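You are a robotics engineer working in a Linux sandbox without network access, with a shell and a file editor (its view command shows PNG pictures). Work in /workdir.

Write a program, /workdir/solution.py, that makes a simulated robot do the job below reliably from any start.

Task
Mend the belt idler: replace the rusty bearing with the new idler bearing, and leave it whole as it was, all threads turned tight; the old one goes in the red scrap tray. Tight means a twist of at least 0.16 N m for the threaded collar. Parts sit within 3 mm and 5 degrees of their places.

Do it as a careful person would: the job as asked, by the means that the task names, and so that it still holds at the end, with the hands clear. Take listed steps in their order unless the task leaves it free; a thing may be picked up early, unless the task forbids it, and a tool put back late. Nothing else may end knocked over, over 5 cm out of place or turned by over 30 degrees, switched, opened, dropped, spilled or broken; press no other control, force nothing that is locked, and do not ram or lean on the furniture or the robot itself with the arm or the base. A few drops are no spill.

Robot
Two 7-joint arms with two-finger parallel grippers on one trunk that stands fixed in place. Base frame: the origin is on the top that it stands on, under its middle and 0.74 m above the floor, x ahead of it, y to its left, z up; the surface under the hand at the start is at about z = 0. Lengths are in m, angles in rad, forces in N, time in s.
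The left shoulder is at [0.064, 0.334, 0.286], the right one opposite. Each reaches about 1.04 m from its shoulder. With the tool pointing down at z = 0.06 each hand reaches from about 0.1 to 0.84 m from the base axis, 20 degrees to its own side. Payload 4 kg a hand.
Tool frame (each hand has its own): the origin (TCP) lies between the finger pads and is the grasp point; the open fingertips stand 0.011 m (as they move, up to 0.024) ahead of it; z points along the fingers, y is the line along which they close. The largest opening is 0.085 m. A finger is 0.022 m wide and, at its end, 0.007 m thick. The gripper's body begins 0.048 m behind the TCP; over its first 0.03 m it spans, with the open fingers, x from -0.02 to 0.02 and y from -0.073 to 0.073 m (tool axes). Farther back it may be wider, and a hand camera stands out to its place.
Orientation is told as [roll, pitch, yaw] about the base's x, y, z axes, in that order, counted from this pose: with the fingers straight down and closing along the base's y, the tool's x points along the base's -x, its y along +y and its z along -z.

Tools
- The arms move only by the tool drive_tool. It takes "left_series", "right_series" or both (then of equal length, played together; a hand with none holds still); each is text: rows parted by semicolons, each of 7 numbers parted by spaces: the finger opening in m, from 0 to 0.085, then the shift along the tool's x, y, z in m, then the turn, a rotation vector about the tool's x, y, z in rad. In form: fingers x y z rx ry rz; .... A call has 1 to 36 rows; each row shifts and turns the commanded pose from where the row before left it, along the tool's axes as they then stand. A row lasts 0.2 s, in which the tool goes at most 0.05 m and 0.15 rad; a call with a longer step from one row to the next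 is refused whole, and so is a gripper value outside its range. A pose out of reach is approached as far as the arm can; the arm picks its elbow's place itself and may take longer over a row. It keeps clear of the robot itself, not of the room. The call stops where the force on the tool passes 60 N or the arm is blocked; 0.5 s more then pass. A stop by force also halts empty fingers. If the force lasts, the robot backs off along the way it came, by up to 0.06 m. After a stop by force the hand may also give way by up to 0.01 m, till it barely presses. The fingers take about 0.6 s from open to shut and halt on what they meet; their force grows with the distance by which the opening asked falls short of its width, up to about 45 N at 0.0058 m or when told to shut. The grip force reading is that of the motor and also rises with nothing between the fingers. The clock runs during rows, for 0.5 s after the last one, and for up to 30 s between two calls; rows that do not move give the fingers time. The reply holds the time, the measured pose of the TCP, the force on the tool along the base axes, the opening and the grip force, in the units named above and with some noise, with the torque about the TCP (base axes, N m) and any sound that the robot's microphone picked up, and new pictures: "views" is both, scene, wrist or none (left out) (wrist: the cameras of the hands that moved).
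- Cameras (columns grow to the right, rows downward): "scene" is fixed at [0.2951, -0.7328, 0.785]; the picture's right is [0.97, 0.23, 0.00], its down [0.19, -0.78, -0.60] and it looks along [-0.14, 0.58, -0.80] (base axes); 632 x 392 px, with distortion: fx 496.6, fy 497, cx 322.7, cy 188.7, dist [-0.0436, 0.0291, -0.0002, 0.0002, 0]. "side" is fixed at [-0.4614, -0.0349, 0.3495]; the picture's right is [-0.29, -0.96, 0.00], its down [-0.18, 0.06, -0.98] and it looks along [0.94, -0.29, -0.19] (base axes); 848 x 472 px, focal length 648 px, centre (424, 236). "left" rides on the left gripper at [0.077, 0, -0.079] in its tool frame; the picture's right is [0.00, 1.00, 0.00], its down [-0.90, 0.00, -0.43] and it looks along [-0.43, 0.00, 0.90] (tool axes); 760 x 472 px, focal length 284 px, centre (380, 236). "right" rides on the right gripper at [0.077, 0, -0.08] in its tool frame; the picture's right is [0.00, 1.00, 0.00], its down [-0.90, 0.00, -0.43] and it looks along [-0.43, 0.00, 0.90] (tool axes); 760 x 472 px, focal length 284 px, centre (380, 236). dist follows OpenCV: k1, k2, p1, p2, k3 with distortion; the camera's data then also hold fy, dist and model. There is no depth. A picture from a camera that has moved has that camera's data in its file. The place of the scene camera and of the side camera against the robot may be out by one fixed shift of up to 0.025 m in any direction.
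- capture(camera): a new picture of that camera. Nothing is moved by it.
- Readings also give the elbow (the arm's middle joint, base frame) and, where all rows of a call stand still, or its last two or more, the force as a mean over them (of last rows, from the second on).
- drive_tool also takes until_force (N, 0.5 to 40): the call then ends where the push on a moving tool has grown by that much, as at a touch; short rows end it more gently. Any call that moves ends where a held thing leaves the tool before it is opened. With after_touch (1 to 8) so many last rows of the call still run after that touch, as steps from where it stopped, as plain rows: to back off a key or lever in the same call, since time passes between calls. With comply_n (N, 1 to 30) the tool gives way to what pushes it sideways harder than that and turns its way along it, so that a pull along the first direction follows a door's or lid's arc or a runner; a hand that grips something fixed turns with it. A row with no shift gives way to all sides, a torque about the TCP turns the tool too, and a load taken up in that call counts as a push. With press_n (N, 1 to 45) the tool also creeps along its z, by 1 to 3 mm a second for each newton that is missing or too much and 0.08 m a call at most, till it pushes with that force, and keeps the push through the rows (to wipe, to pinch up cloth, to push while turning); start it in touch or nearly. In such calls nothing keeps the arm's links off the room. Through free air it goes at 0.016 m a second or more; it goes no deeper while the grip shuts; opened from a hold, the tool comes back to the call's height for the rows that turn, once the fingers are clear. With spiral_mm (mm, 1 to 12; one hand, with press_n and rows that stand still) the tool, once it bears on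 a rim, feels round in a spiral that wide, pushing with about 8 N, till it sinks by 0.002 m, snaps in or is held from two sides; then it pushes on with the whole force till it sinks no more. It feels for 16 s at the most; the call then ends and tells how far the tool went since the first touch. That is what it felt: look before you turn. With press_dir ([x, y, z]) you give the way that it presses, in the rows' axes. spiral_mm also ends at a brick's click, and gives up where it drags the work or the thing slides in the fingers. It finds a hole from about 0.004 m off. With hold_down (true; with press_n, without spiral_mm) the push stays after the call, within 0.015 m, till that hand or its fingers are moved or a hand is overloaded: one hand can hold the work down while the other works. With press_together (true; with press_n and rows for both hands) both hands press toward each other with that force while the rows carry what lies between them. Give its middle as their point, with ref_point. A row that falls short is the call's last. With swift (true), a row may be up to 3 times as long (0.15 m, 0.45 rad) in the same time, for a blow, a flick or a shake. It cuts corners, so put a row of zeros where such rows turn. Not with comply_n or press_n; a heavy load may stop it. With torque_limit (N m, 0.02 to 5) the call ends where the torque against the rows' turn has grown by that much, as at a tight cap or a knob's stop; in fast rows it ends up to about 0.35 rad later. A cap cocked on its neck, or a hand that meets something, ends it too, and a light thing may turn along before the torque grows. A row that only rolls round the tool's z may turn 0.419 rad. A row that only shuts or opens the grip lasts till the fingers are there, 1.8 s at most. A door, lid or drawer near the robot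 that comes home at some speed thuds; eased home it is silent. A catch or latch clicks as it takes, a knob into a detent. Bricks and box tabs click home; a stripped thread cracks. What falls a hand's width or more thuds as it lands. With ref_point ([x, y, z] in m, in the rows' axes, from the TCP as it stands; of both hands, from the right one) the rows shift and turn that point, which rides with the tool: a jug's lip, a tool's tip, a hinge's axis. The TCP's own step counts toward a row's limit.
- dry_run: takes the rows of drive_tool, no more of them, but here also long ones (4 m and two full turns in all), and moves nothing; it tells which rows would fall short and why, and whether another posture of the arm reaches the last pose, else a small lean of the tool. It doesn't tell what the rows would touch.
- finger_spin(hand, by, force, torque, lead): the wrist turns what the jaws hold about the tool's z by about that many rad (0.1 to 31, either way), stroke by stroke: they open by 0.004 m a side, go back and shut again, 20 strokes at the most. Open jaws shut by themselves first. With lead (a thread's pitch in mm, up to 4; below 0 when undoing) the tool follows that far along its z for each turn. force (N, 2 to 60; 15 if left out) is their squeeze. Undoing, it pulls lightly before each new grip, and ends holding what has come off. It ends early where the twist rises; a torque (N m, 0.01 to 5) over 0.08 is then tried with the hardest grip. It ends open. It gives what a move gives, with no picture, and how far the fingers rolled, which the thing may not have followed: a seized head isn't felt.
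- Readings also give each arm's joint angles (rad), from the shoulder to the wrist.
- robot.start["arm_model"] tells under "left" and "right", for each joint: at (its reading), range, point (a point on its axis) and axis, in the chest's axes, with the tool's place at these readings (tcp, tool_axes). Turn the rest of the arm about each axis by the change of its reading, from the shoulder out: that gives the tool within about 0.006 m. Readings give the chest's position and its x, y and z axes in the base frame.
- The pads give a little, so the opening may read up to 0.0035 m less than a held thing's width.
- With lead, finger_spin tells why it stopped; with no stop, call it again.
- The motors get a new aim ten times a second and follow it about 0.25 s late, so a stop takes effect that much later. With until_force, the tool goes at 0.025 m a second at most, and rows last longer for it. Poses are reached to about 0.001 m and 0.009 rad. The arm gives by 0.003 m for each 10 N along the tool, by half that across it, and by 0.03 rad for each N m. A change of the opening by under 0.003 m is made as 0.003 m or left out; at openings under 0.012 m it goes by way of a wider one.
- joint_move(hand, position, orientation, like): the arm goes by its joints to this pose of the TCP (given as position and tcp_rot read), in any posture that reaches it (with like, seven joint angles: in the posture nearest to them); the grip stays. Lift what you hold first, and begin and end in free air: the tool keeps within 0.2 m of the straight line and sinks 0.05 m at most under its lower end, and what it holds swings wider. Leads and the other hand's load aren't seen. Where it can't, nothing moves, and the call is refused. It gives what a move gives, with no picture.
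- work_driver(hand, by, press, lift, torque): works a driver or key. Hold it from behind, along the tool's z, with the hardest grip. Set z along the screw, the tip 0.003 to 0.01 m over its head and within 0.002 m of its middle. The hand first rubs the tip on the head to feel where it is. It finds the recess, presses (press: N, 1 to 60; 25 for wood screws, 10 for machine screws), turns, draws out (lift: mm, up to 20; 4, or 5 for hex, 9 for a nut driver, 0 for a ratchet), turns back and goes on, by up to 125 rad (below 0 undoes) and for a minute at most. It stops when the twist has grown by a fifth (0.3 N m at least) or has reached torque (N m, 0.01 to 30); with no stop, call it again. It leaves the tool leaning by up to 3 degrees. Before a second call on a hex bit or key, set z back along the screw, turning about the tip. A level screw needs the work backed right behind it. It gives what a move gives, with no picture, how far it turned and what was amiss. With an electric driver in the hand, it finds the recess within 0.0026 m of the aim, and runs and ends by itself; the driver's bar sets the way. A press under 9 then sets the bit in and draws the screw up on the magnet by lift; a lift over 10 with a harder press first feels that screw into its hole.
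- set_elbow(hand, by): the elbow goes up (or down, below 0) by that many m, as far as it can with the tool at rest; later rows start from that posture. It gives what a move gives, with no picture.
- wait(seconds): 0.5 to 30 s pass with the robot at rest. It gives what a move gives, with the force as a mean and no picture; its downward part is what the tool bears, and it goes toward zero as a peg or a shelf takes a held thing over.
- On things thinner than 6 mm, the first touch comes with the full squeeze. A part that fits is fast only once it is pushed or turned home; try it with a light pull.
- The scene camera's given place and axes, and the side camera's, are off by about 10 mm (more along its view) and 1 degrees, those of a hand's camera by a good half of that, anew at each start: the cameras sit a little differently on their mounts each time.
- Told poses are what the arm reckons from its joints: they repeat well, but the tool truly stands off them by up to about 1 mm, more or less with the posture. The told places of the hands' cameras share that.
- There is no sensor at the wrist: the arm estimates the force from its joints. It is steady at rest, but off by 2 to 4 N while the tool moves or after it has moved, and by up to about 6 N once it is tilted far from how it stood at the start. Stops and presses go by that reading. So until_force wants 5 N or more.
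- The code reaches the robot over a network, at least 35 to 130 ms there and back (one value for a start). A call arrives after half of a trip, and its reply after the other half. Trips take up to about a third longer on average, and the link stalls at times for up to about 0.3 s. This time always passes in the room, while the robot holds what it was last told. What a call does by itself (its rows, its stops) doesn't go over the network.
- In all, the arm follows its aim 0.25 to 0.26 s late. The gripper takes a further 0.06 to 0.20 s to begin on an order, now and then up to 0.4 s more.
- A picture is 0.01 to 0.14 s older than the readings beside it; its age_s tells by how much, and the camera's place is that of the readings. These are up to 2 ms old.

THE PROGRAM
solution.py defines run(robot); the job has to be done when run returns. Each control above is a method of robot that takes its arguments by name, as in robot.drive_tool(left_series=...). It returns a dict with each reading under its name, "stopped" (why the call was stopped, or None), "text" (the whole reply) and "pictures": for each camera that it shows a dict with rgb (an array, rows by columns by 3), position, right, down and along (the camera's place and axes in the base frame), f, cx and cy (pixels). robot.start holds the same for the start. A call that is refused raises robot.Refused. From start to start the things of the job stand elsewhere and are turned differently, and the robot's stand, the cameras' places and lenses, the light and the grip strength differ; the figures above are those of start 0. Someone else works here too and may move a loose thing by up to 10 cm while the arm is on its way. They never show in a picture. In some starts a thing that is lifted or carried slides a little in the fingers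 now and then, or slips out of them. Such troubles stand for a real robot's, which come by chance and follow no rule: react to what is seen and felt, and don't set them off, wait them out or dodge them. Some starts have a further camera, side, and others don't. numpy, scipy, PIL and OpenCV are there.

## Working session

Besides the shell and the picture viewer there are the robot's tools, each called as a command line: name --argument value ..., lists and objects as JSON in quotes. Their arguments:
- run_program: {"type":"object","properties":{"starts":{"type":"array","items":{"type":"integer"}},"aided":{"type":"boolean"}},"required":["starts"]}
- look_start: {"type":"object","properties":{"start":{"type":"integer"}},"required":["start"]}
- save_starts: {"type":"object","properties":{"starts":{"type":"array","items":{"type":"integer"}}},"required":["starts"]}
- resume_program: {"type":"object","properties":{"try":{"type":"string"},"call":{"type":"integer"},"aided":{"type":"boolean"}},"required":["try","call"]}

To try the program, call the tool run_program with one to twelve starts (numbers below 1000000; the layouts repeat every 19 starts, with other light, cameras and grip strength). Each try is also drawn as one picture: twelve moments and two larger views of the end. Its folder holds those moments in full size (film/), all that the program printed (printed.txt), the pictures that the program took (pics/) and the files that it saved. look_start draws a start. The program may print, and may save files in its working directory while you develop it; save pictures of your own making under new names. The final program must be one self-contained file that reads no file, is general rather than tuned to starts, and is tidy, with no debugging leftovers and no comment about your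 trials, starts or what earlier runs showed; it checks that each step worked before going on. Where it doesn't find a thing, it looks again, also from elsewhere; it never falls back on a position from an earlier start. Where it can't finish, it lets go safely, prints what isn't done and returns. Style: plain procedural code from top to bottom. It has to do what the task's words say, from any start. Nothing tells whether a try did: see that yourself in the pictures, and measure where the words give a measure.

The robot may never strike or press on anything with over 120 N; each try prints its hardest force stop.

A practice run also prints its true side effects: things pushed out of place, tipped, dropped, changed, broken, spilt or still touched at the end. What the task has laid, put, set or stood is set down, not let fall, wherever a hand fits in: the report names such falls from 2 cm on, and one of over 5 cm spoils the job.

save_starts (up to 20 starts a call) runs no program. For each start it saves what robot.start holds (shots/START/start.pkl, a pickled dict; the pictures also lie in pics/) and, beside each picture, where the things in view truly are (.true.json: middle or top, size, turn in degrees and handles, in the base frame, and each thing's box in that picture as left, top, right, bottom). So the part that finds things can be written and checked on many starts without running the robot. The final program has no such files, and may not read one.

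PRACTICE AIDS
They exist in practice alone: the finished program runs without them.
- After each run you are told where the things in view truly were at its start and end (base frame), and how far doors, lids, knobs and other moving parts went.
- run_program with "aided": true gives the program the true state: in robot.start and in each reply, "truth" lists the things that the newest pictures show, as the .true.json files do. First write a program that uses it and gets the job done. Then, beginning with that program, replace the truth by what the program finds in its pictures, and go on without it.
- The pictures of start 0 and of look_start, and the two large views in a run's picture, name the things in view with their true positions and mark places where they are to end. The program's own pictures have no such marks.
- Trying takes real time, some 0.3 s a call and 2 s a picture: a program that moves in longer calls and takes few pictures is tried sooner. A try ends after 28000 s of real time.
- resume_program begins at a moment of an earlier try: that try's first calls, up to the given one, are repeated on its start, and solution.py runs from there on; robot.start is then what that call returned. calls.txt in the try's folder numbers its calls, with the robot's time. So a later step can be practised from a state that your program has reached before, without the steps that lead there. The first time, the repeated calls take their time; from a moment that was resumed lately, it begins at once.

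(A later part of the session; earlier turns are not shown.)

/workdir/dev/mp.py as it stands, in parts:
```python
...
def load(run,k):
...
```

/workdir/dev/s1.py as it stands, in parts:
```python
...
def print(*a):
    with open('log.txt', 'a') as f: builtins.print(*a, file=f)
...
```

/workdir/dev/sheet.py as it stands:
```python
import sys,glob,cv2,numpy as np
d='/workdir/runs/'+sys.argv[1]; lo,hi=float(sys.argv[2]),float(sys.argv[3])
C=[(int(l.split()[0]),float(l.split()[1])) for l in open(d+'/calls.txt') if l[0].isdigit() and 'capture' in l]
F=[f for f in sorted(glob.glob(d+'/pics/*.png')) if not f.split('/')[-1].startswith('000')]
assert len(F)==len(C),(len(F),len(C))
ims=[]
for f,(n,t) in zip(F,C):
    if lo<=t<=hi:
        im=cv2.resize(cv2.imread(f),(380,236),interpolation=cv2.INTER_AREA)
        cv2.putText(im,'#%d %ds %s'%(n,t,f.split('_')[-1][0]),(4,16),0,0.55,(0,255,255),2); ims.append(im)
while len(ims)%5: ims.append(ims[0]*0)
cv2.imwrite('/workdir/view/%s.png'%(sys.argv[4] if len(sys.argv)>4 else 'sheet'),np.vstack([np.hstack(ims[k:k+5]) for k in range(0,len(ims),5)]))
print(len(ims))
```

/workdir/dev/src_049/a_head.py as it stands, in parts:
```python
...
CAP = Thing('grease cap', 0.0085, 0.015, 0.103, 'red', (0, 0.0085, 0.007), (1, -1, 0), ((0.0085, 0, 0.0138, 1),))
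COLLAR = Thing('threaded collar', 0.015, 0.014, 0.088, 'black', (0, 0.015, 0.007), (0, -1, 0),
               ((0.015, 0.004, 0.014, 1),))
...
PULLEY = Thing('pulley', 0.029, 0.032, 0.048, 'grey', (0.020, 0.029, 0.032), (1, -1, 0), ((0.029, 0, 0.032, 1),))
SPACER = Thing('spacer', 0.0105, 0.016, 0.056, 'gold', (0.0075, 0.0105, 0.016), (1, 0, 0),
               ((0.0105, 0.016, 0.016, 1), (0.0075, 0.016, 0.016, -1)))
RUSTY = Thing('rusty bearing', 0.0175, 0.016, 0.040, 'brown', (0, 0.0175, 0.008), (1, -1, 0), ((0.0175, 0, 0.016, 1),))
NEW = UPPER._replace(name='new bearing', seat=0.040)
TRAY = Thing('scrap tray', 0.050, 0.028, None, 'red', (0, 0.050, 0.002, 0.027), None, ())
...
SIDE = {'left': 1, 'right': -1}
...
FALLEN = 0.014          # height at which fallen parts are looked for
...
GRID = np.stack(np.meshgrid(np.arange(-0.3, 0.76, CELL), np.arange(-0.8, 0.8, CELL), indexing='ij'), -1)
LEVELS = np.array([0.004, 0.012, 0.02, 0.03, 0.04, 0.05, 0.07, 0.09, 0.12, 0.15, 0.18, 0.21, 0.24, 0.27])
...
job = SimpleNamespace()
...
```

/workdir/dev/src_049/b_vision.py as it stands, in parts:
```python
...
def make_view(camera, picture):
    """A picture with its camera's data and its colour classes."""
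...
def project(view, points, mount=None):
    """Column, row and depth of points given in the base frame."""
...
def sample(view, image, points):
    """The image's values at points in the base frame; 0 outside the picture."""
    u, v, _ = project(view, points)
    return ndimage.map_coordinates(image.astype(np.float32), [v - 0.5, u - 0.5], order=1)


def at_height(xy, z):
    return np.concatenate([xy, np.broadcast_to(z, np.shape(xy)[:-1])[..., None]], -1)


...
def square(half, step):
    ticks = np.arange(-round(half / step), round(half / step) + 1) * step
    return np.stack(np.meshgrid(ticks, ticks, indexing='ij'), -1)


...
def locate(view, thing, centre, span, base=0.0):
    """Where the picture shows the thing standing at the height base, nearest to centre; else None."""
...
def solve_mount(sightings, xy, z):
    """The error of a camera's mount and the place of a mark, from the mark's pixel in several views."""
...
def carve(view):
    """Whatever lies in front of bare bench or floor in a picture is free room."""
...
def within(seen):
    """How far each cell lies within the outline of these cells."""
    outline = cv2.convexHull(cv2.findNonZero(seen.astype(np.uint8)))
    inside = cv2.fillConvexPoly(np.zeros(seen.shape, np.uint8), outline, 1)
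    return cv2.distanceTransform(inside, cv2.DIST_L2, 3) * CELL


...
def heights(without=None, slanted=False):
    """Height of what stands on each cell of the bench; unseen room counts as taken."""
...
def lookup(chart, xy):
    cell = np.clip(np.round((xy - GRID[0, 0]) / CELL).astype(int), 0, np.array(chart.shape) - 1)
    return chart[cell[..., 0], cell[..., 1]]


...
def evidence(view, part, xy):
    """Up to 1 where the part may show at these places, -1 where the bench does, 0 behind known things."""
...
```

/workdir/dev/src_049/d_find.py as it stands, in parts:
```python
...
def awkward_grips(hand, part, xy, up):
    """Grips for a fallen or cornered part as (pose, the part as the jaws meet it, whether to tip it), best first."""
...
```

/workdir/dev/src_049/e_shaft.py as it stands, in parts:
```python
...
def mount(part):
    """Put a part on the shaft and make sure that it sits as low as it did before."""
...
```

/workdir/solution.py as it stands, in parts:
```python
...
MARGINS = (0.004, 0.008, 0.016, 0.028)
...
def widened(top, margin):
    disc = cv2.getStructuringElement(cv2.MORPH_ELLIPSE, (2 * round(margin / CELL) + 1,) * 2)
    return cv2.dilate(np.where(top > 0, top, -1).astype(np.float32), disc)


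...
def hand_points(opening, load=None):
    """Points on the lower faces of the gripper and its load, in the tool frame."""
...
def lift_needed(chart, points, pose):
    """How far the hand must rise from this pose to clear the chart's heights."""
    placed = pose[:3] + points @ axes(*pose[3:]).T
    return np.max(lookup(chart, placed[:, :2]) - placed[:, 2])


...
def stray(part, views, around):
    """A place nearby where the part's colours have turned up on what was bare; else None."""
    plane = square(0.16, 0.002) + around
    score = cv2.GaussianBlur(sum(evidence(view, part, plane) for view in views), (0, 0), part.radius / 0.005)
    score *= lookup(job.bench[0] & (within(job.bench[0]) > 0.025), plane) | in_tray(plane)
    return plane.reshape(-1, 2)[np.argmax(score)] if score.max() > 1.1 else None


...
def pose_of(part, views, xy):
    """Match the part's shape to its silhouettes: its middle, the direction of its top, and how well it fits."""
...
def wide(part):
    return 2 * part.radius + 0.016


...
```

View /workdir/view/s2.png

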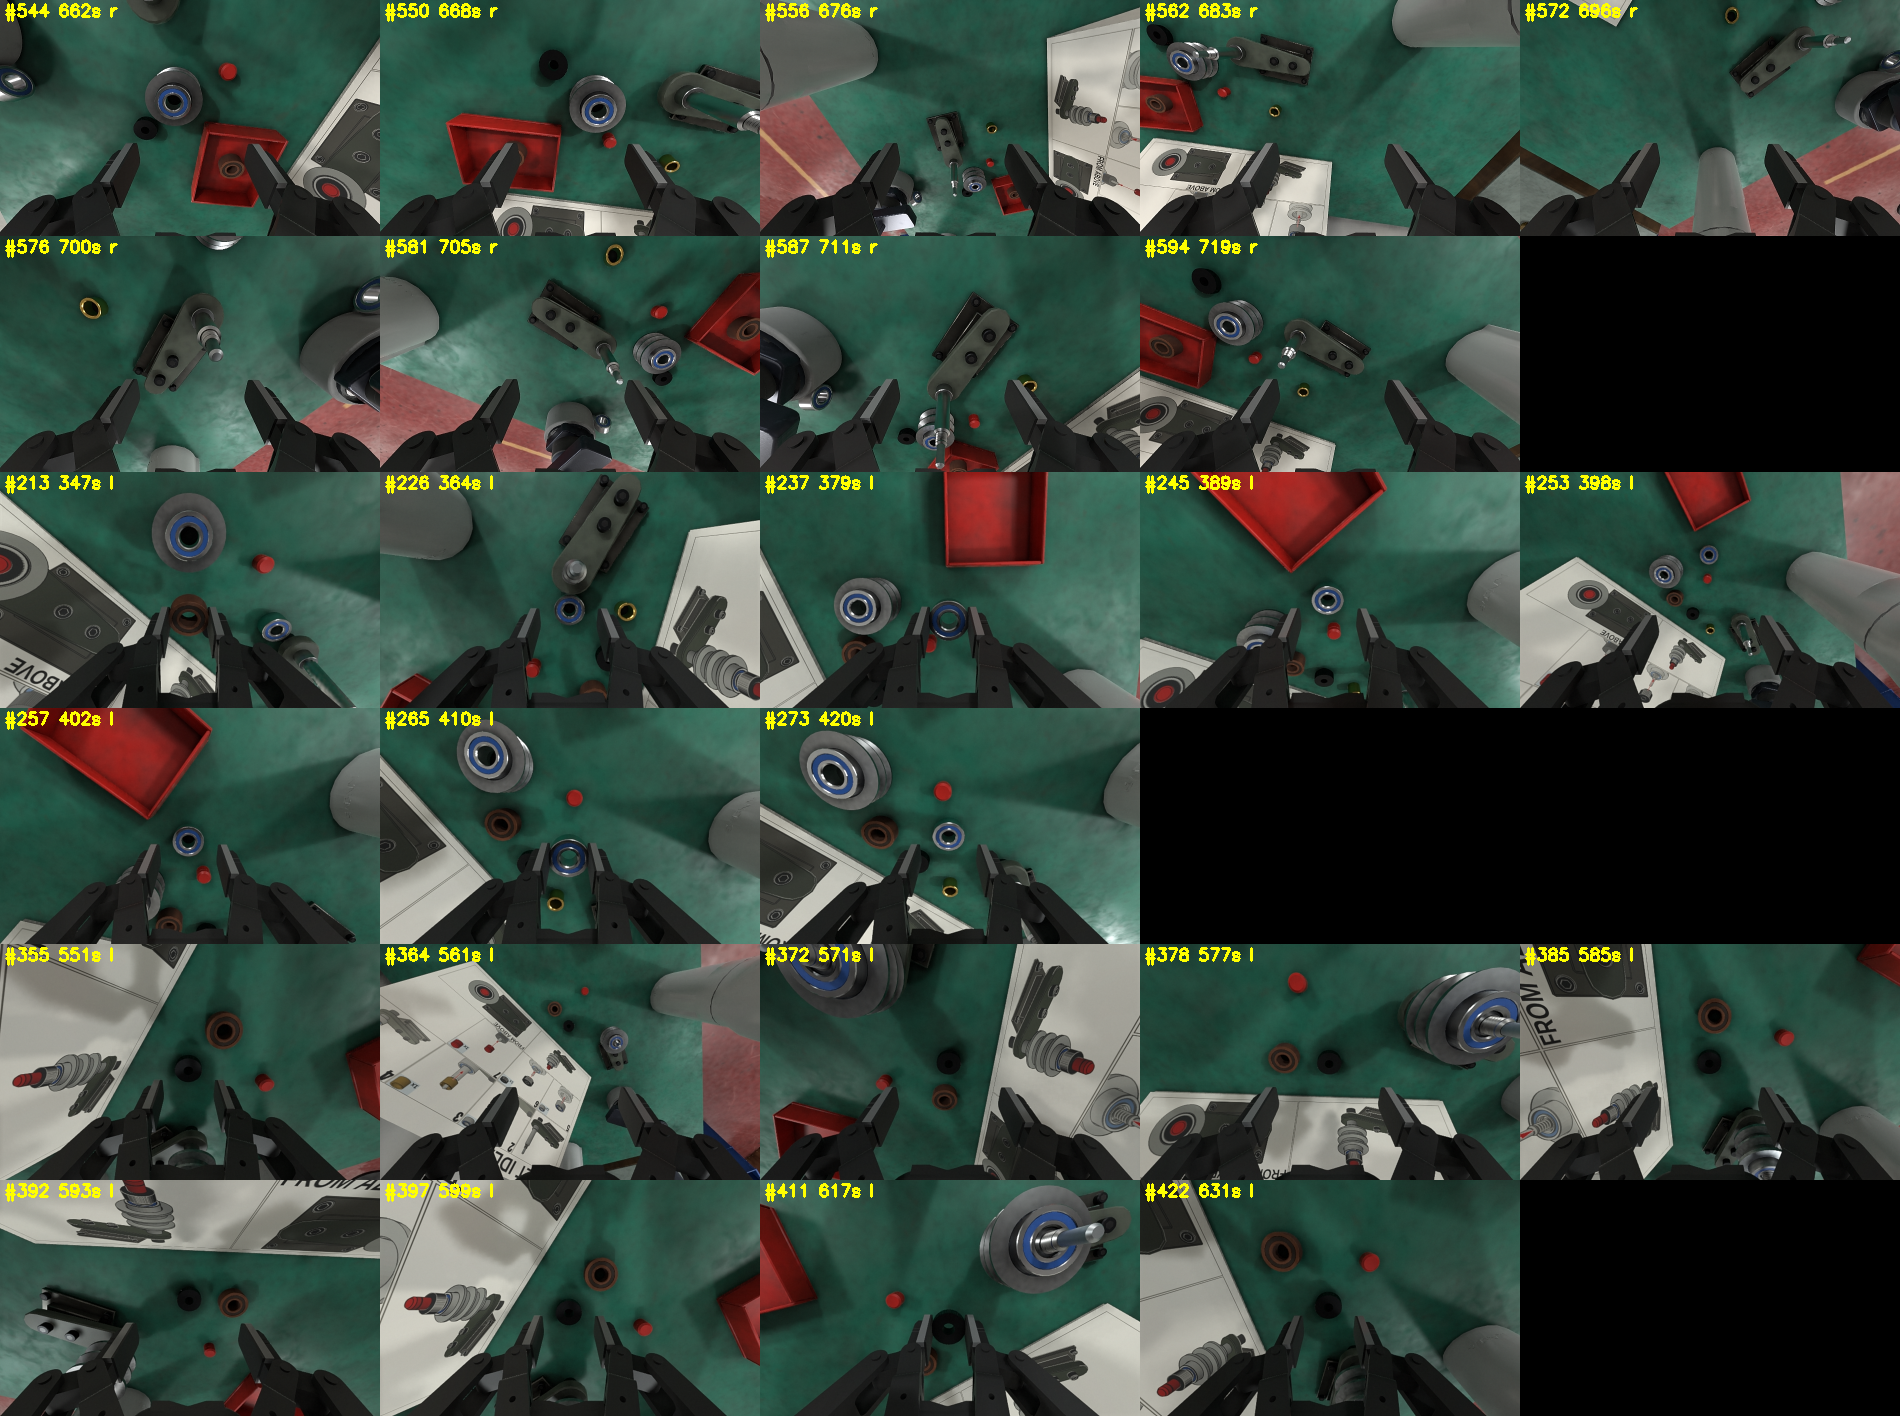

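View /workdir/view/sheet.png

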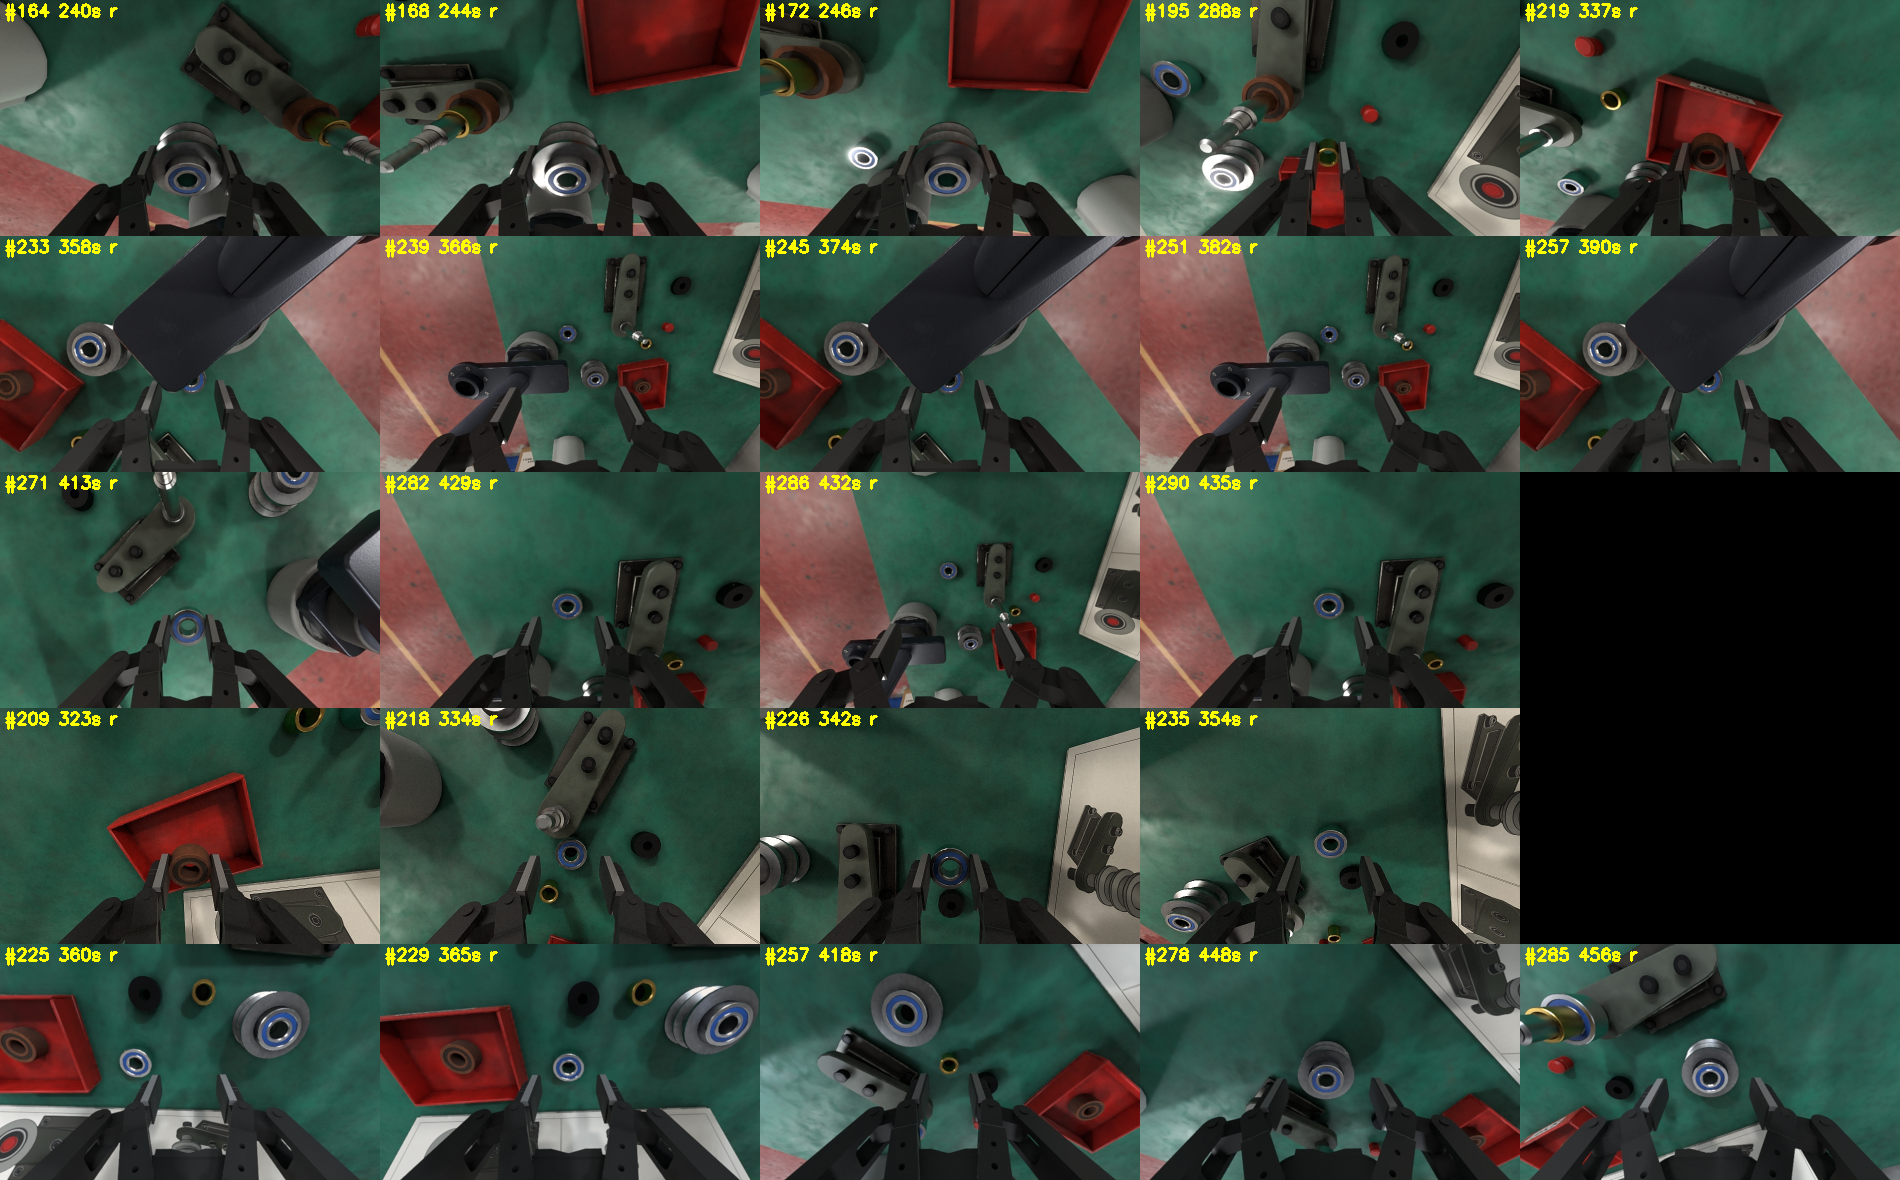

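```bash
cd /workdir && ls runs/050_start150/pics | head -12 | tr '\n' ' '; cat runs/050_start150/pics/$(ls runs/050_start150/pics | grep json | sed -n 8p); echo; cat > dev/rp.py <<'E'
# load the pictures of a clean try
import sys,glob,json,os
_a=sys.argv; sys.argv=sys.argv[:1]
exec(open('/workdir/dev/mp.py').read().split("if __name__")[0]); sys.argv=_a
def pictures(run):
    d='/workdir/runs/'+run
    C=[(int(l.split()[0]),float(l.split()[1])) for l in open(d+'/calls.txt') if l[0].isdigit() and 'capture' in l]
    F=sorted(glob.glob(d+'/pics/*.png')); out=[]
    S=[f for f in F if os.path.basename(f).startswith('000')]
    for f,(n,t) in zip(S+[f for f in F if f not in S],[(0,0)]*len(S)+C):
        cam=f.split('_')[-1][:-4]
        if cam=='side': continue
        p=json.load(open(f[:-4]+'.json')); p['rgb']=cv2.imread(f)[:,:,::-1].copy()
        v=make_view(cam,p); v.n,v.t=n,t; out.append(v)
    return out
def setup(run,hand,axis,upto):
    V=pictures(run)
    job.mount,job.at,job.axis,job.main={}, {}, np.array(axis), hand
    job.free=np.zeros((len(LEVELS),*GRID.shape[:2]),bool); job.bench=job.free[:1].copy()
    S=[]; xy=job.axis; top=CAP.seat+CAP.height
    for v in [v for v in V if v.n][4:11]:
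        seen=locate(v,CAP,xy,0.05,CAP.seat)
        if seen is not None:
            S.append((v,project(v,np.append(seen,top))[:2])); job.mount[hand],xy,miss=solve_mount(S,xy,top)
    job.axis=xy
    for v in V:
        if v.t<=upto: carve(v)
    return V
E
cat > dev/t31.py <<'E'
exec(open('/workdir/dev/rp.py').read())
V=setup('050_start150','right',[0.18,0.06],350)
print(job.axis)
job.at={TRAY:np.array([0.317,-0.11,np.radians(97)]),SPACER:np.array([.279,.117]),PULLEY:np.array([.215,-.022]),COLLAR:np.array([.187,-.076]),CAP:np.array([.264,.016]),RUSTY:np.array([.316,-.107])}
true=np.array([0.043,-0.053])
W=[v for v in V if v.t>350]
print('bench at true',lookup(job.bench[0],true),lookup(within(job.bench[0]),true))
ims=[]
for v in W[:10]:
    carve(v)
    plane=square(0.06,0.002)+true
    e=evidence(v,NEW,plane)
    s=cv2.GaussianBlur(e,(0,0),NEW.radius/0.005)
    print(v.t,np.round(v.place,2),'ev %.2f'%s[30,30],'max %.2f'%s.max())
    ims.append(np.hstack([np.dstack([sample(v,v.rgb[...,k],at_height(plane,FALLEN)) for k in (2,1,0)])*1.5,np.dstack([(e+1)*127]*3)]))
plane=square(0.06,0.002)+true
ims.append(np.hstack([np.dstack([lookup(job.bench[0],plane)*255]*3),np.dstack([np.clip(lookup(heights(NEW),plane)*2000,0,255)]*3)])); ims.append(ims[-1]*0)
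im=np.vstack([np.hstack(ims[k:k+3]) for k in range(0,12,3)])
cv2.imwrite('/workdir/view/a.png',cv2.resize(np.clip(im,0,255).astype(np.uint8),None,fx=4,fy=4,interpolation=cv2.INTER_NEAREST))
for hand in SIDE:
    job.misses=0
    up=np.array([0.78,0.63,0]); 
    G=awkward_grips(hand,NEW,true,up); print(hand,len(G),[(np.round(g[0],3),round(g[1].radius,4),g[2]) for g in G[:3]])
E
python3 dev/t31.py
```

```text
000_left.json 000_left.png 000_right.json 000_right.png 000_scene.json 000_scene.png 000_side.json 000_side.png 004_right.json 004_right.png 009_left.json 009_left.png {"position": [0.3165, 0.0971, 0.4411], "right": [-0.6824, -0.731, -0.0016], "down": [-0.6623, 0.6173, 0.4245], "along": [-0.3094, 0.2907, -0.9054], "f": 283.9, "cx": 380.0, "cy": 236.0, "age_s": 0.031}
[0.18079287 0.06006245]
bench at true True 0.11078
366.5 [0.19 0.12 0.28] ev -0.01 max 0.00
374.7 [0.1  0.03 0.28] ev -0.01 max 0.00
387.1 [ 0.23 -0.01  0.28] ev 0.64 max 0.71
396.9 [ 0.24 -0.04  0.28] ev 0.71 max 0.76
403.6 [ 0.13 -0.1   0.28] ev -0.00 max 0.01
414.3 [ 0.24 -0.17  0.28] ev 0.65 max 0.69
417.7 [ 0.1  -0.1   0.21] ev 0.69 max 0.70
428.2 [0.19 0.32 0.39] ev -0.02 max 0.00
436.5 [0.1  0.22 0.39] ev 0.00 max 0.00
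447.2 [0.23 0.2  0.39] ev -0.02 max 0.00
left 1 [(array([ 0.053, -0.065,  0.037, -0.891,  0.5  ]), 0.008, False)]
right 0 []
```

View /workdir/view/a.png

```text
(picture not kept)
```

```bash
cd /workdir && cmp solution.py dev/final_049.py && cat > dev/t32.py <<'E'
exec(open('/workdir/dev/rp.py').read())
V=setup('050_start150','right',[0.18,0.06],420)
job.at={TRAY:np.array([0.317,-0.11,np.radians(97)]),SPACER:np.array([.279,.117]),PULLEY:np.array([.215,-.022]),COLLAR:np.array([.187,-.076]),CAP:np.array([.264,.016]),RUSTY:np.array([.316,-.107])}
true=np.array([0.043,-0.053])
W=[v for v in V if v.t>350]
print('stray1',stray(NEW,W[:3],np.array([0.15,0.03])),'stray2',stray(NEW,W[3:6],np.array([0.18,-0.1])))
seen=stray(NEW,W[3:6],np.array([0.18,-0.1]))
for name,vs in (('4',W[3:7]),('far',W[3:6]),('close',W[6:7]),('7',W[:7])):
    xy,up,fit=pose_of(NEW,vs,seen); print(name,xy,up,np.degrees(np.arctan2(up[1],up[0])),fit)
xy,up,fit=pose_of(NEW,W[3:7],seen)
chart=widened(heights(NEW,slanted=True),MARGINS[0])
for hand in SIDE:
    for g in awkward_grips(hand,NEW,xy,up): print(hand,np.round(g[0],3),g[1].radius,g[2],'blocked %.3f'%lift_needed(chart,hand_points(wide(g[1])),g[0]))
# every direction round the mast foot, bearing on its rim with its axis along the foot
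for deg in range(-100,101,20):
    a=np.radians(deg); p=0.068*np.array([np.cos(a),np.sin(a)]); u=np.array([-np.sin(a),np.cos(a),0])
    print(deg,[(h[0],len(G),[round(lift_needed(chart,hand_points(wide(g[1])),g[0]),3) for g in G[:1]]) for h in SIDE for G in [awkward_grips(h,NEW,p,u)]])
E
python3 dev/t32.py
```

```text
stray1 None stray2 [ 0.038 -0.054]
4 [ 0.0475 -0.049 ] [ 0.70710678 -0.70710678  0.        ] -45.00000000000001 0.35942414
far [ 0.0465 -0.049 ] [ 0.70710678 -0.70710678  0.        ] -45.00000000000001 0.32229468
close [ 0.0505 -0.05  ] [ 0.55557023 -0.83146961  0.        ] -56.25000000000002 0.52459544
7 [ 0.0465 -0.0495] [ 0.70710678 -0.70710678  0.        ] -45.00000000000001 0.31778604
-100 [('l', 7, [np.float64(-0.002)]), ('r', 2, [np.float64(0.003)])]
-80 [('l', 7, [np.float64(-0.003)]), ('r', 1, [np.float64(0.003)])]
-60 [('l', 4, [np.float64(-0.024)]), ('r', 0, [])]
-40 [('l', 0, []), ('r', 0, [])]
-20 [('l', 0, []), ('r', 0, [])]
0 [('l', 0, []), ('r', 0, [])]
20 [('l', 0, []), ('r', 0, [])]
40 [('l', 0, []), ('r', 0, [])]
60 [('l', 0, []), ('r', 3, [np.float64(-0.014)])]
80 [('l', 1, [np.float64(0.003)]), ('r', 2, [np.float64(-0.005)])]
100 [('l', 2, [np.float64(0.003)]), ('r', 3, [np.float64(-0.005)])]
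```

```bash
cd /workdir && python3 dev/sheet.py 050_start144 85 260 a; python3 dev/sheet.py 050_start147 85 262 b; python3 dev/sheet.py 050_start152 345 442 c; python3 - <<'E'
import cv2,numpy as np
cv2.imwrite('/workdir/view/sheet.png',np.vstack([cv2.imread('/workdir/view/%s.png'%k) for k in 'abc']))
E
cmp solution.py runs/050_start152/solution.py && cmp solution.py runs/049_start133/solution.py && echo "solution.py is the tested file"; grep -l . runs/049*/printed.txt runs/050*/printed.txt; grep -n "open(\|truth\|pickle" solution.py
```

```text
5
5
5
solution.py is the tested file
runs/050_start150/printed.txt
```

View /workdir/view/sheet.png

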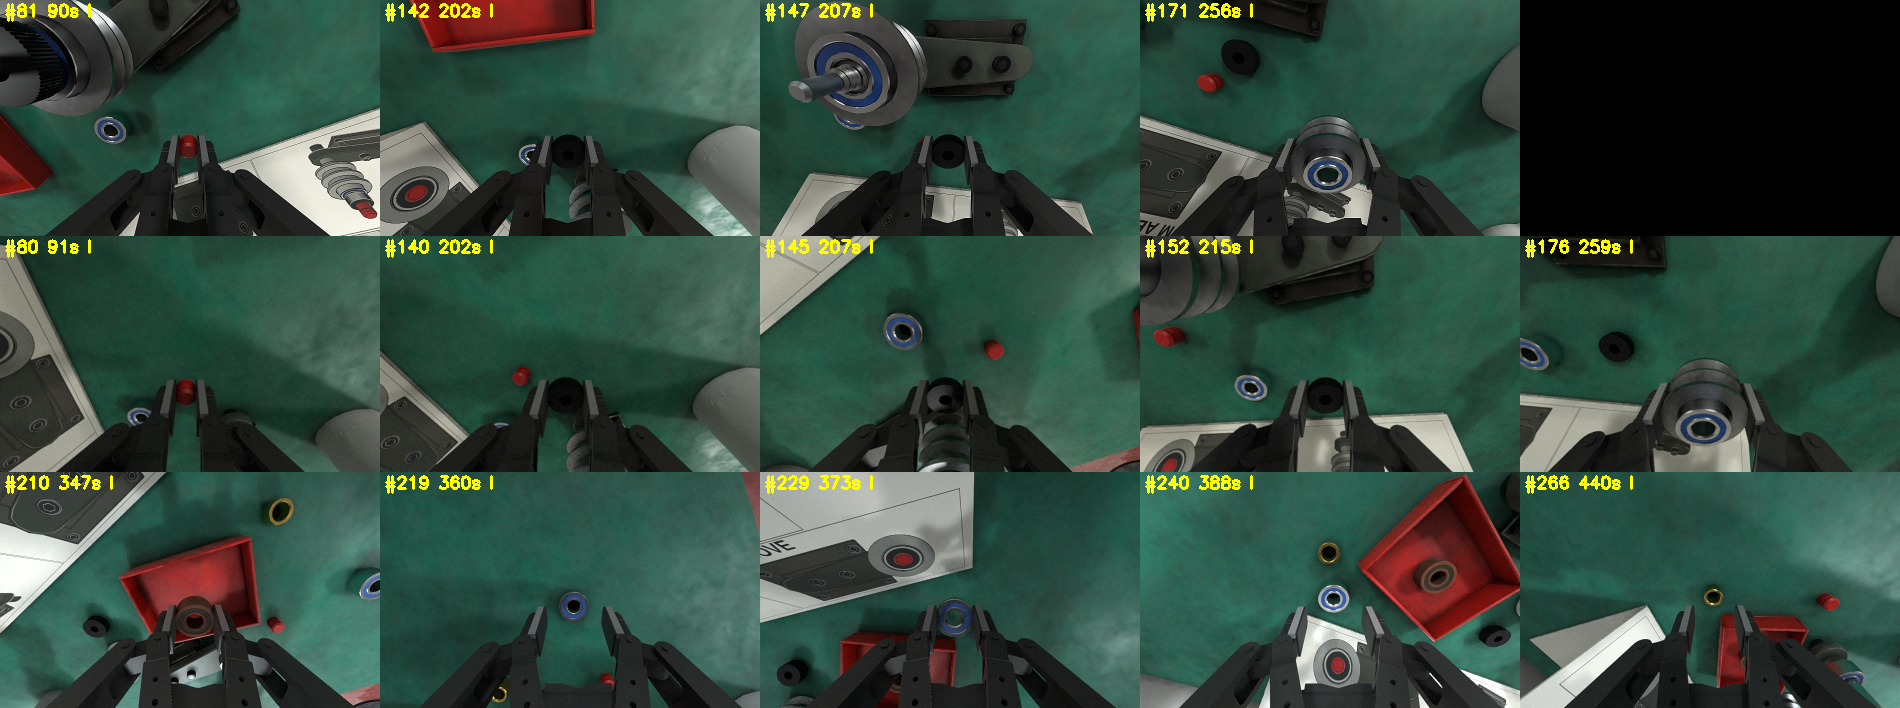

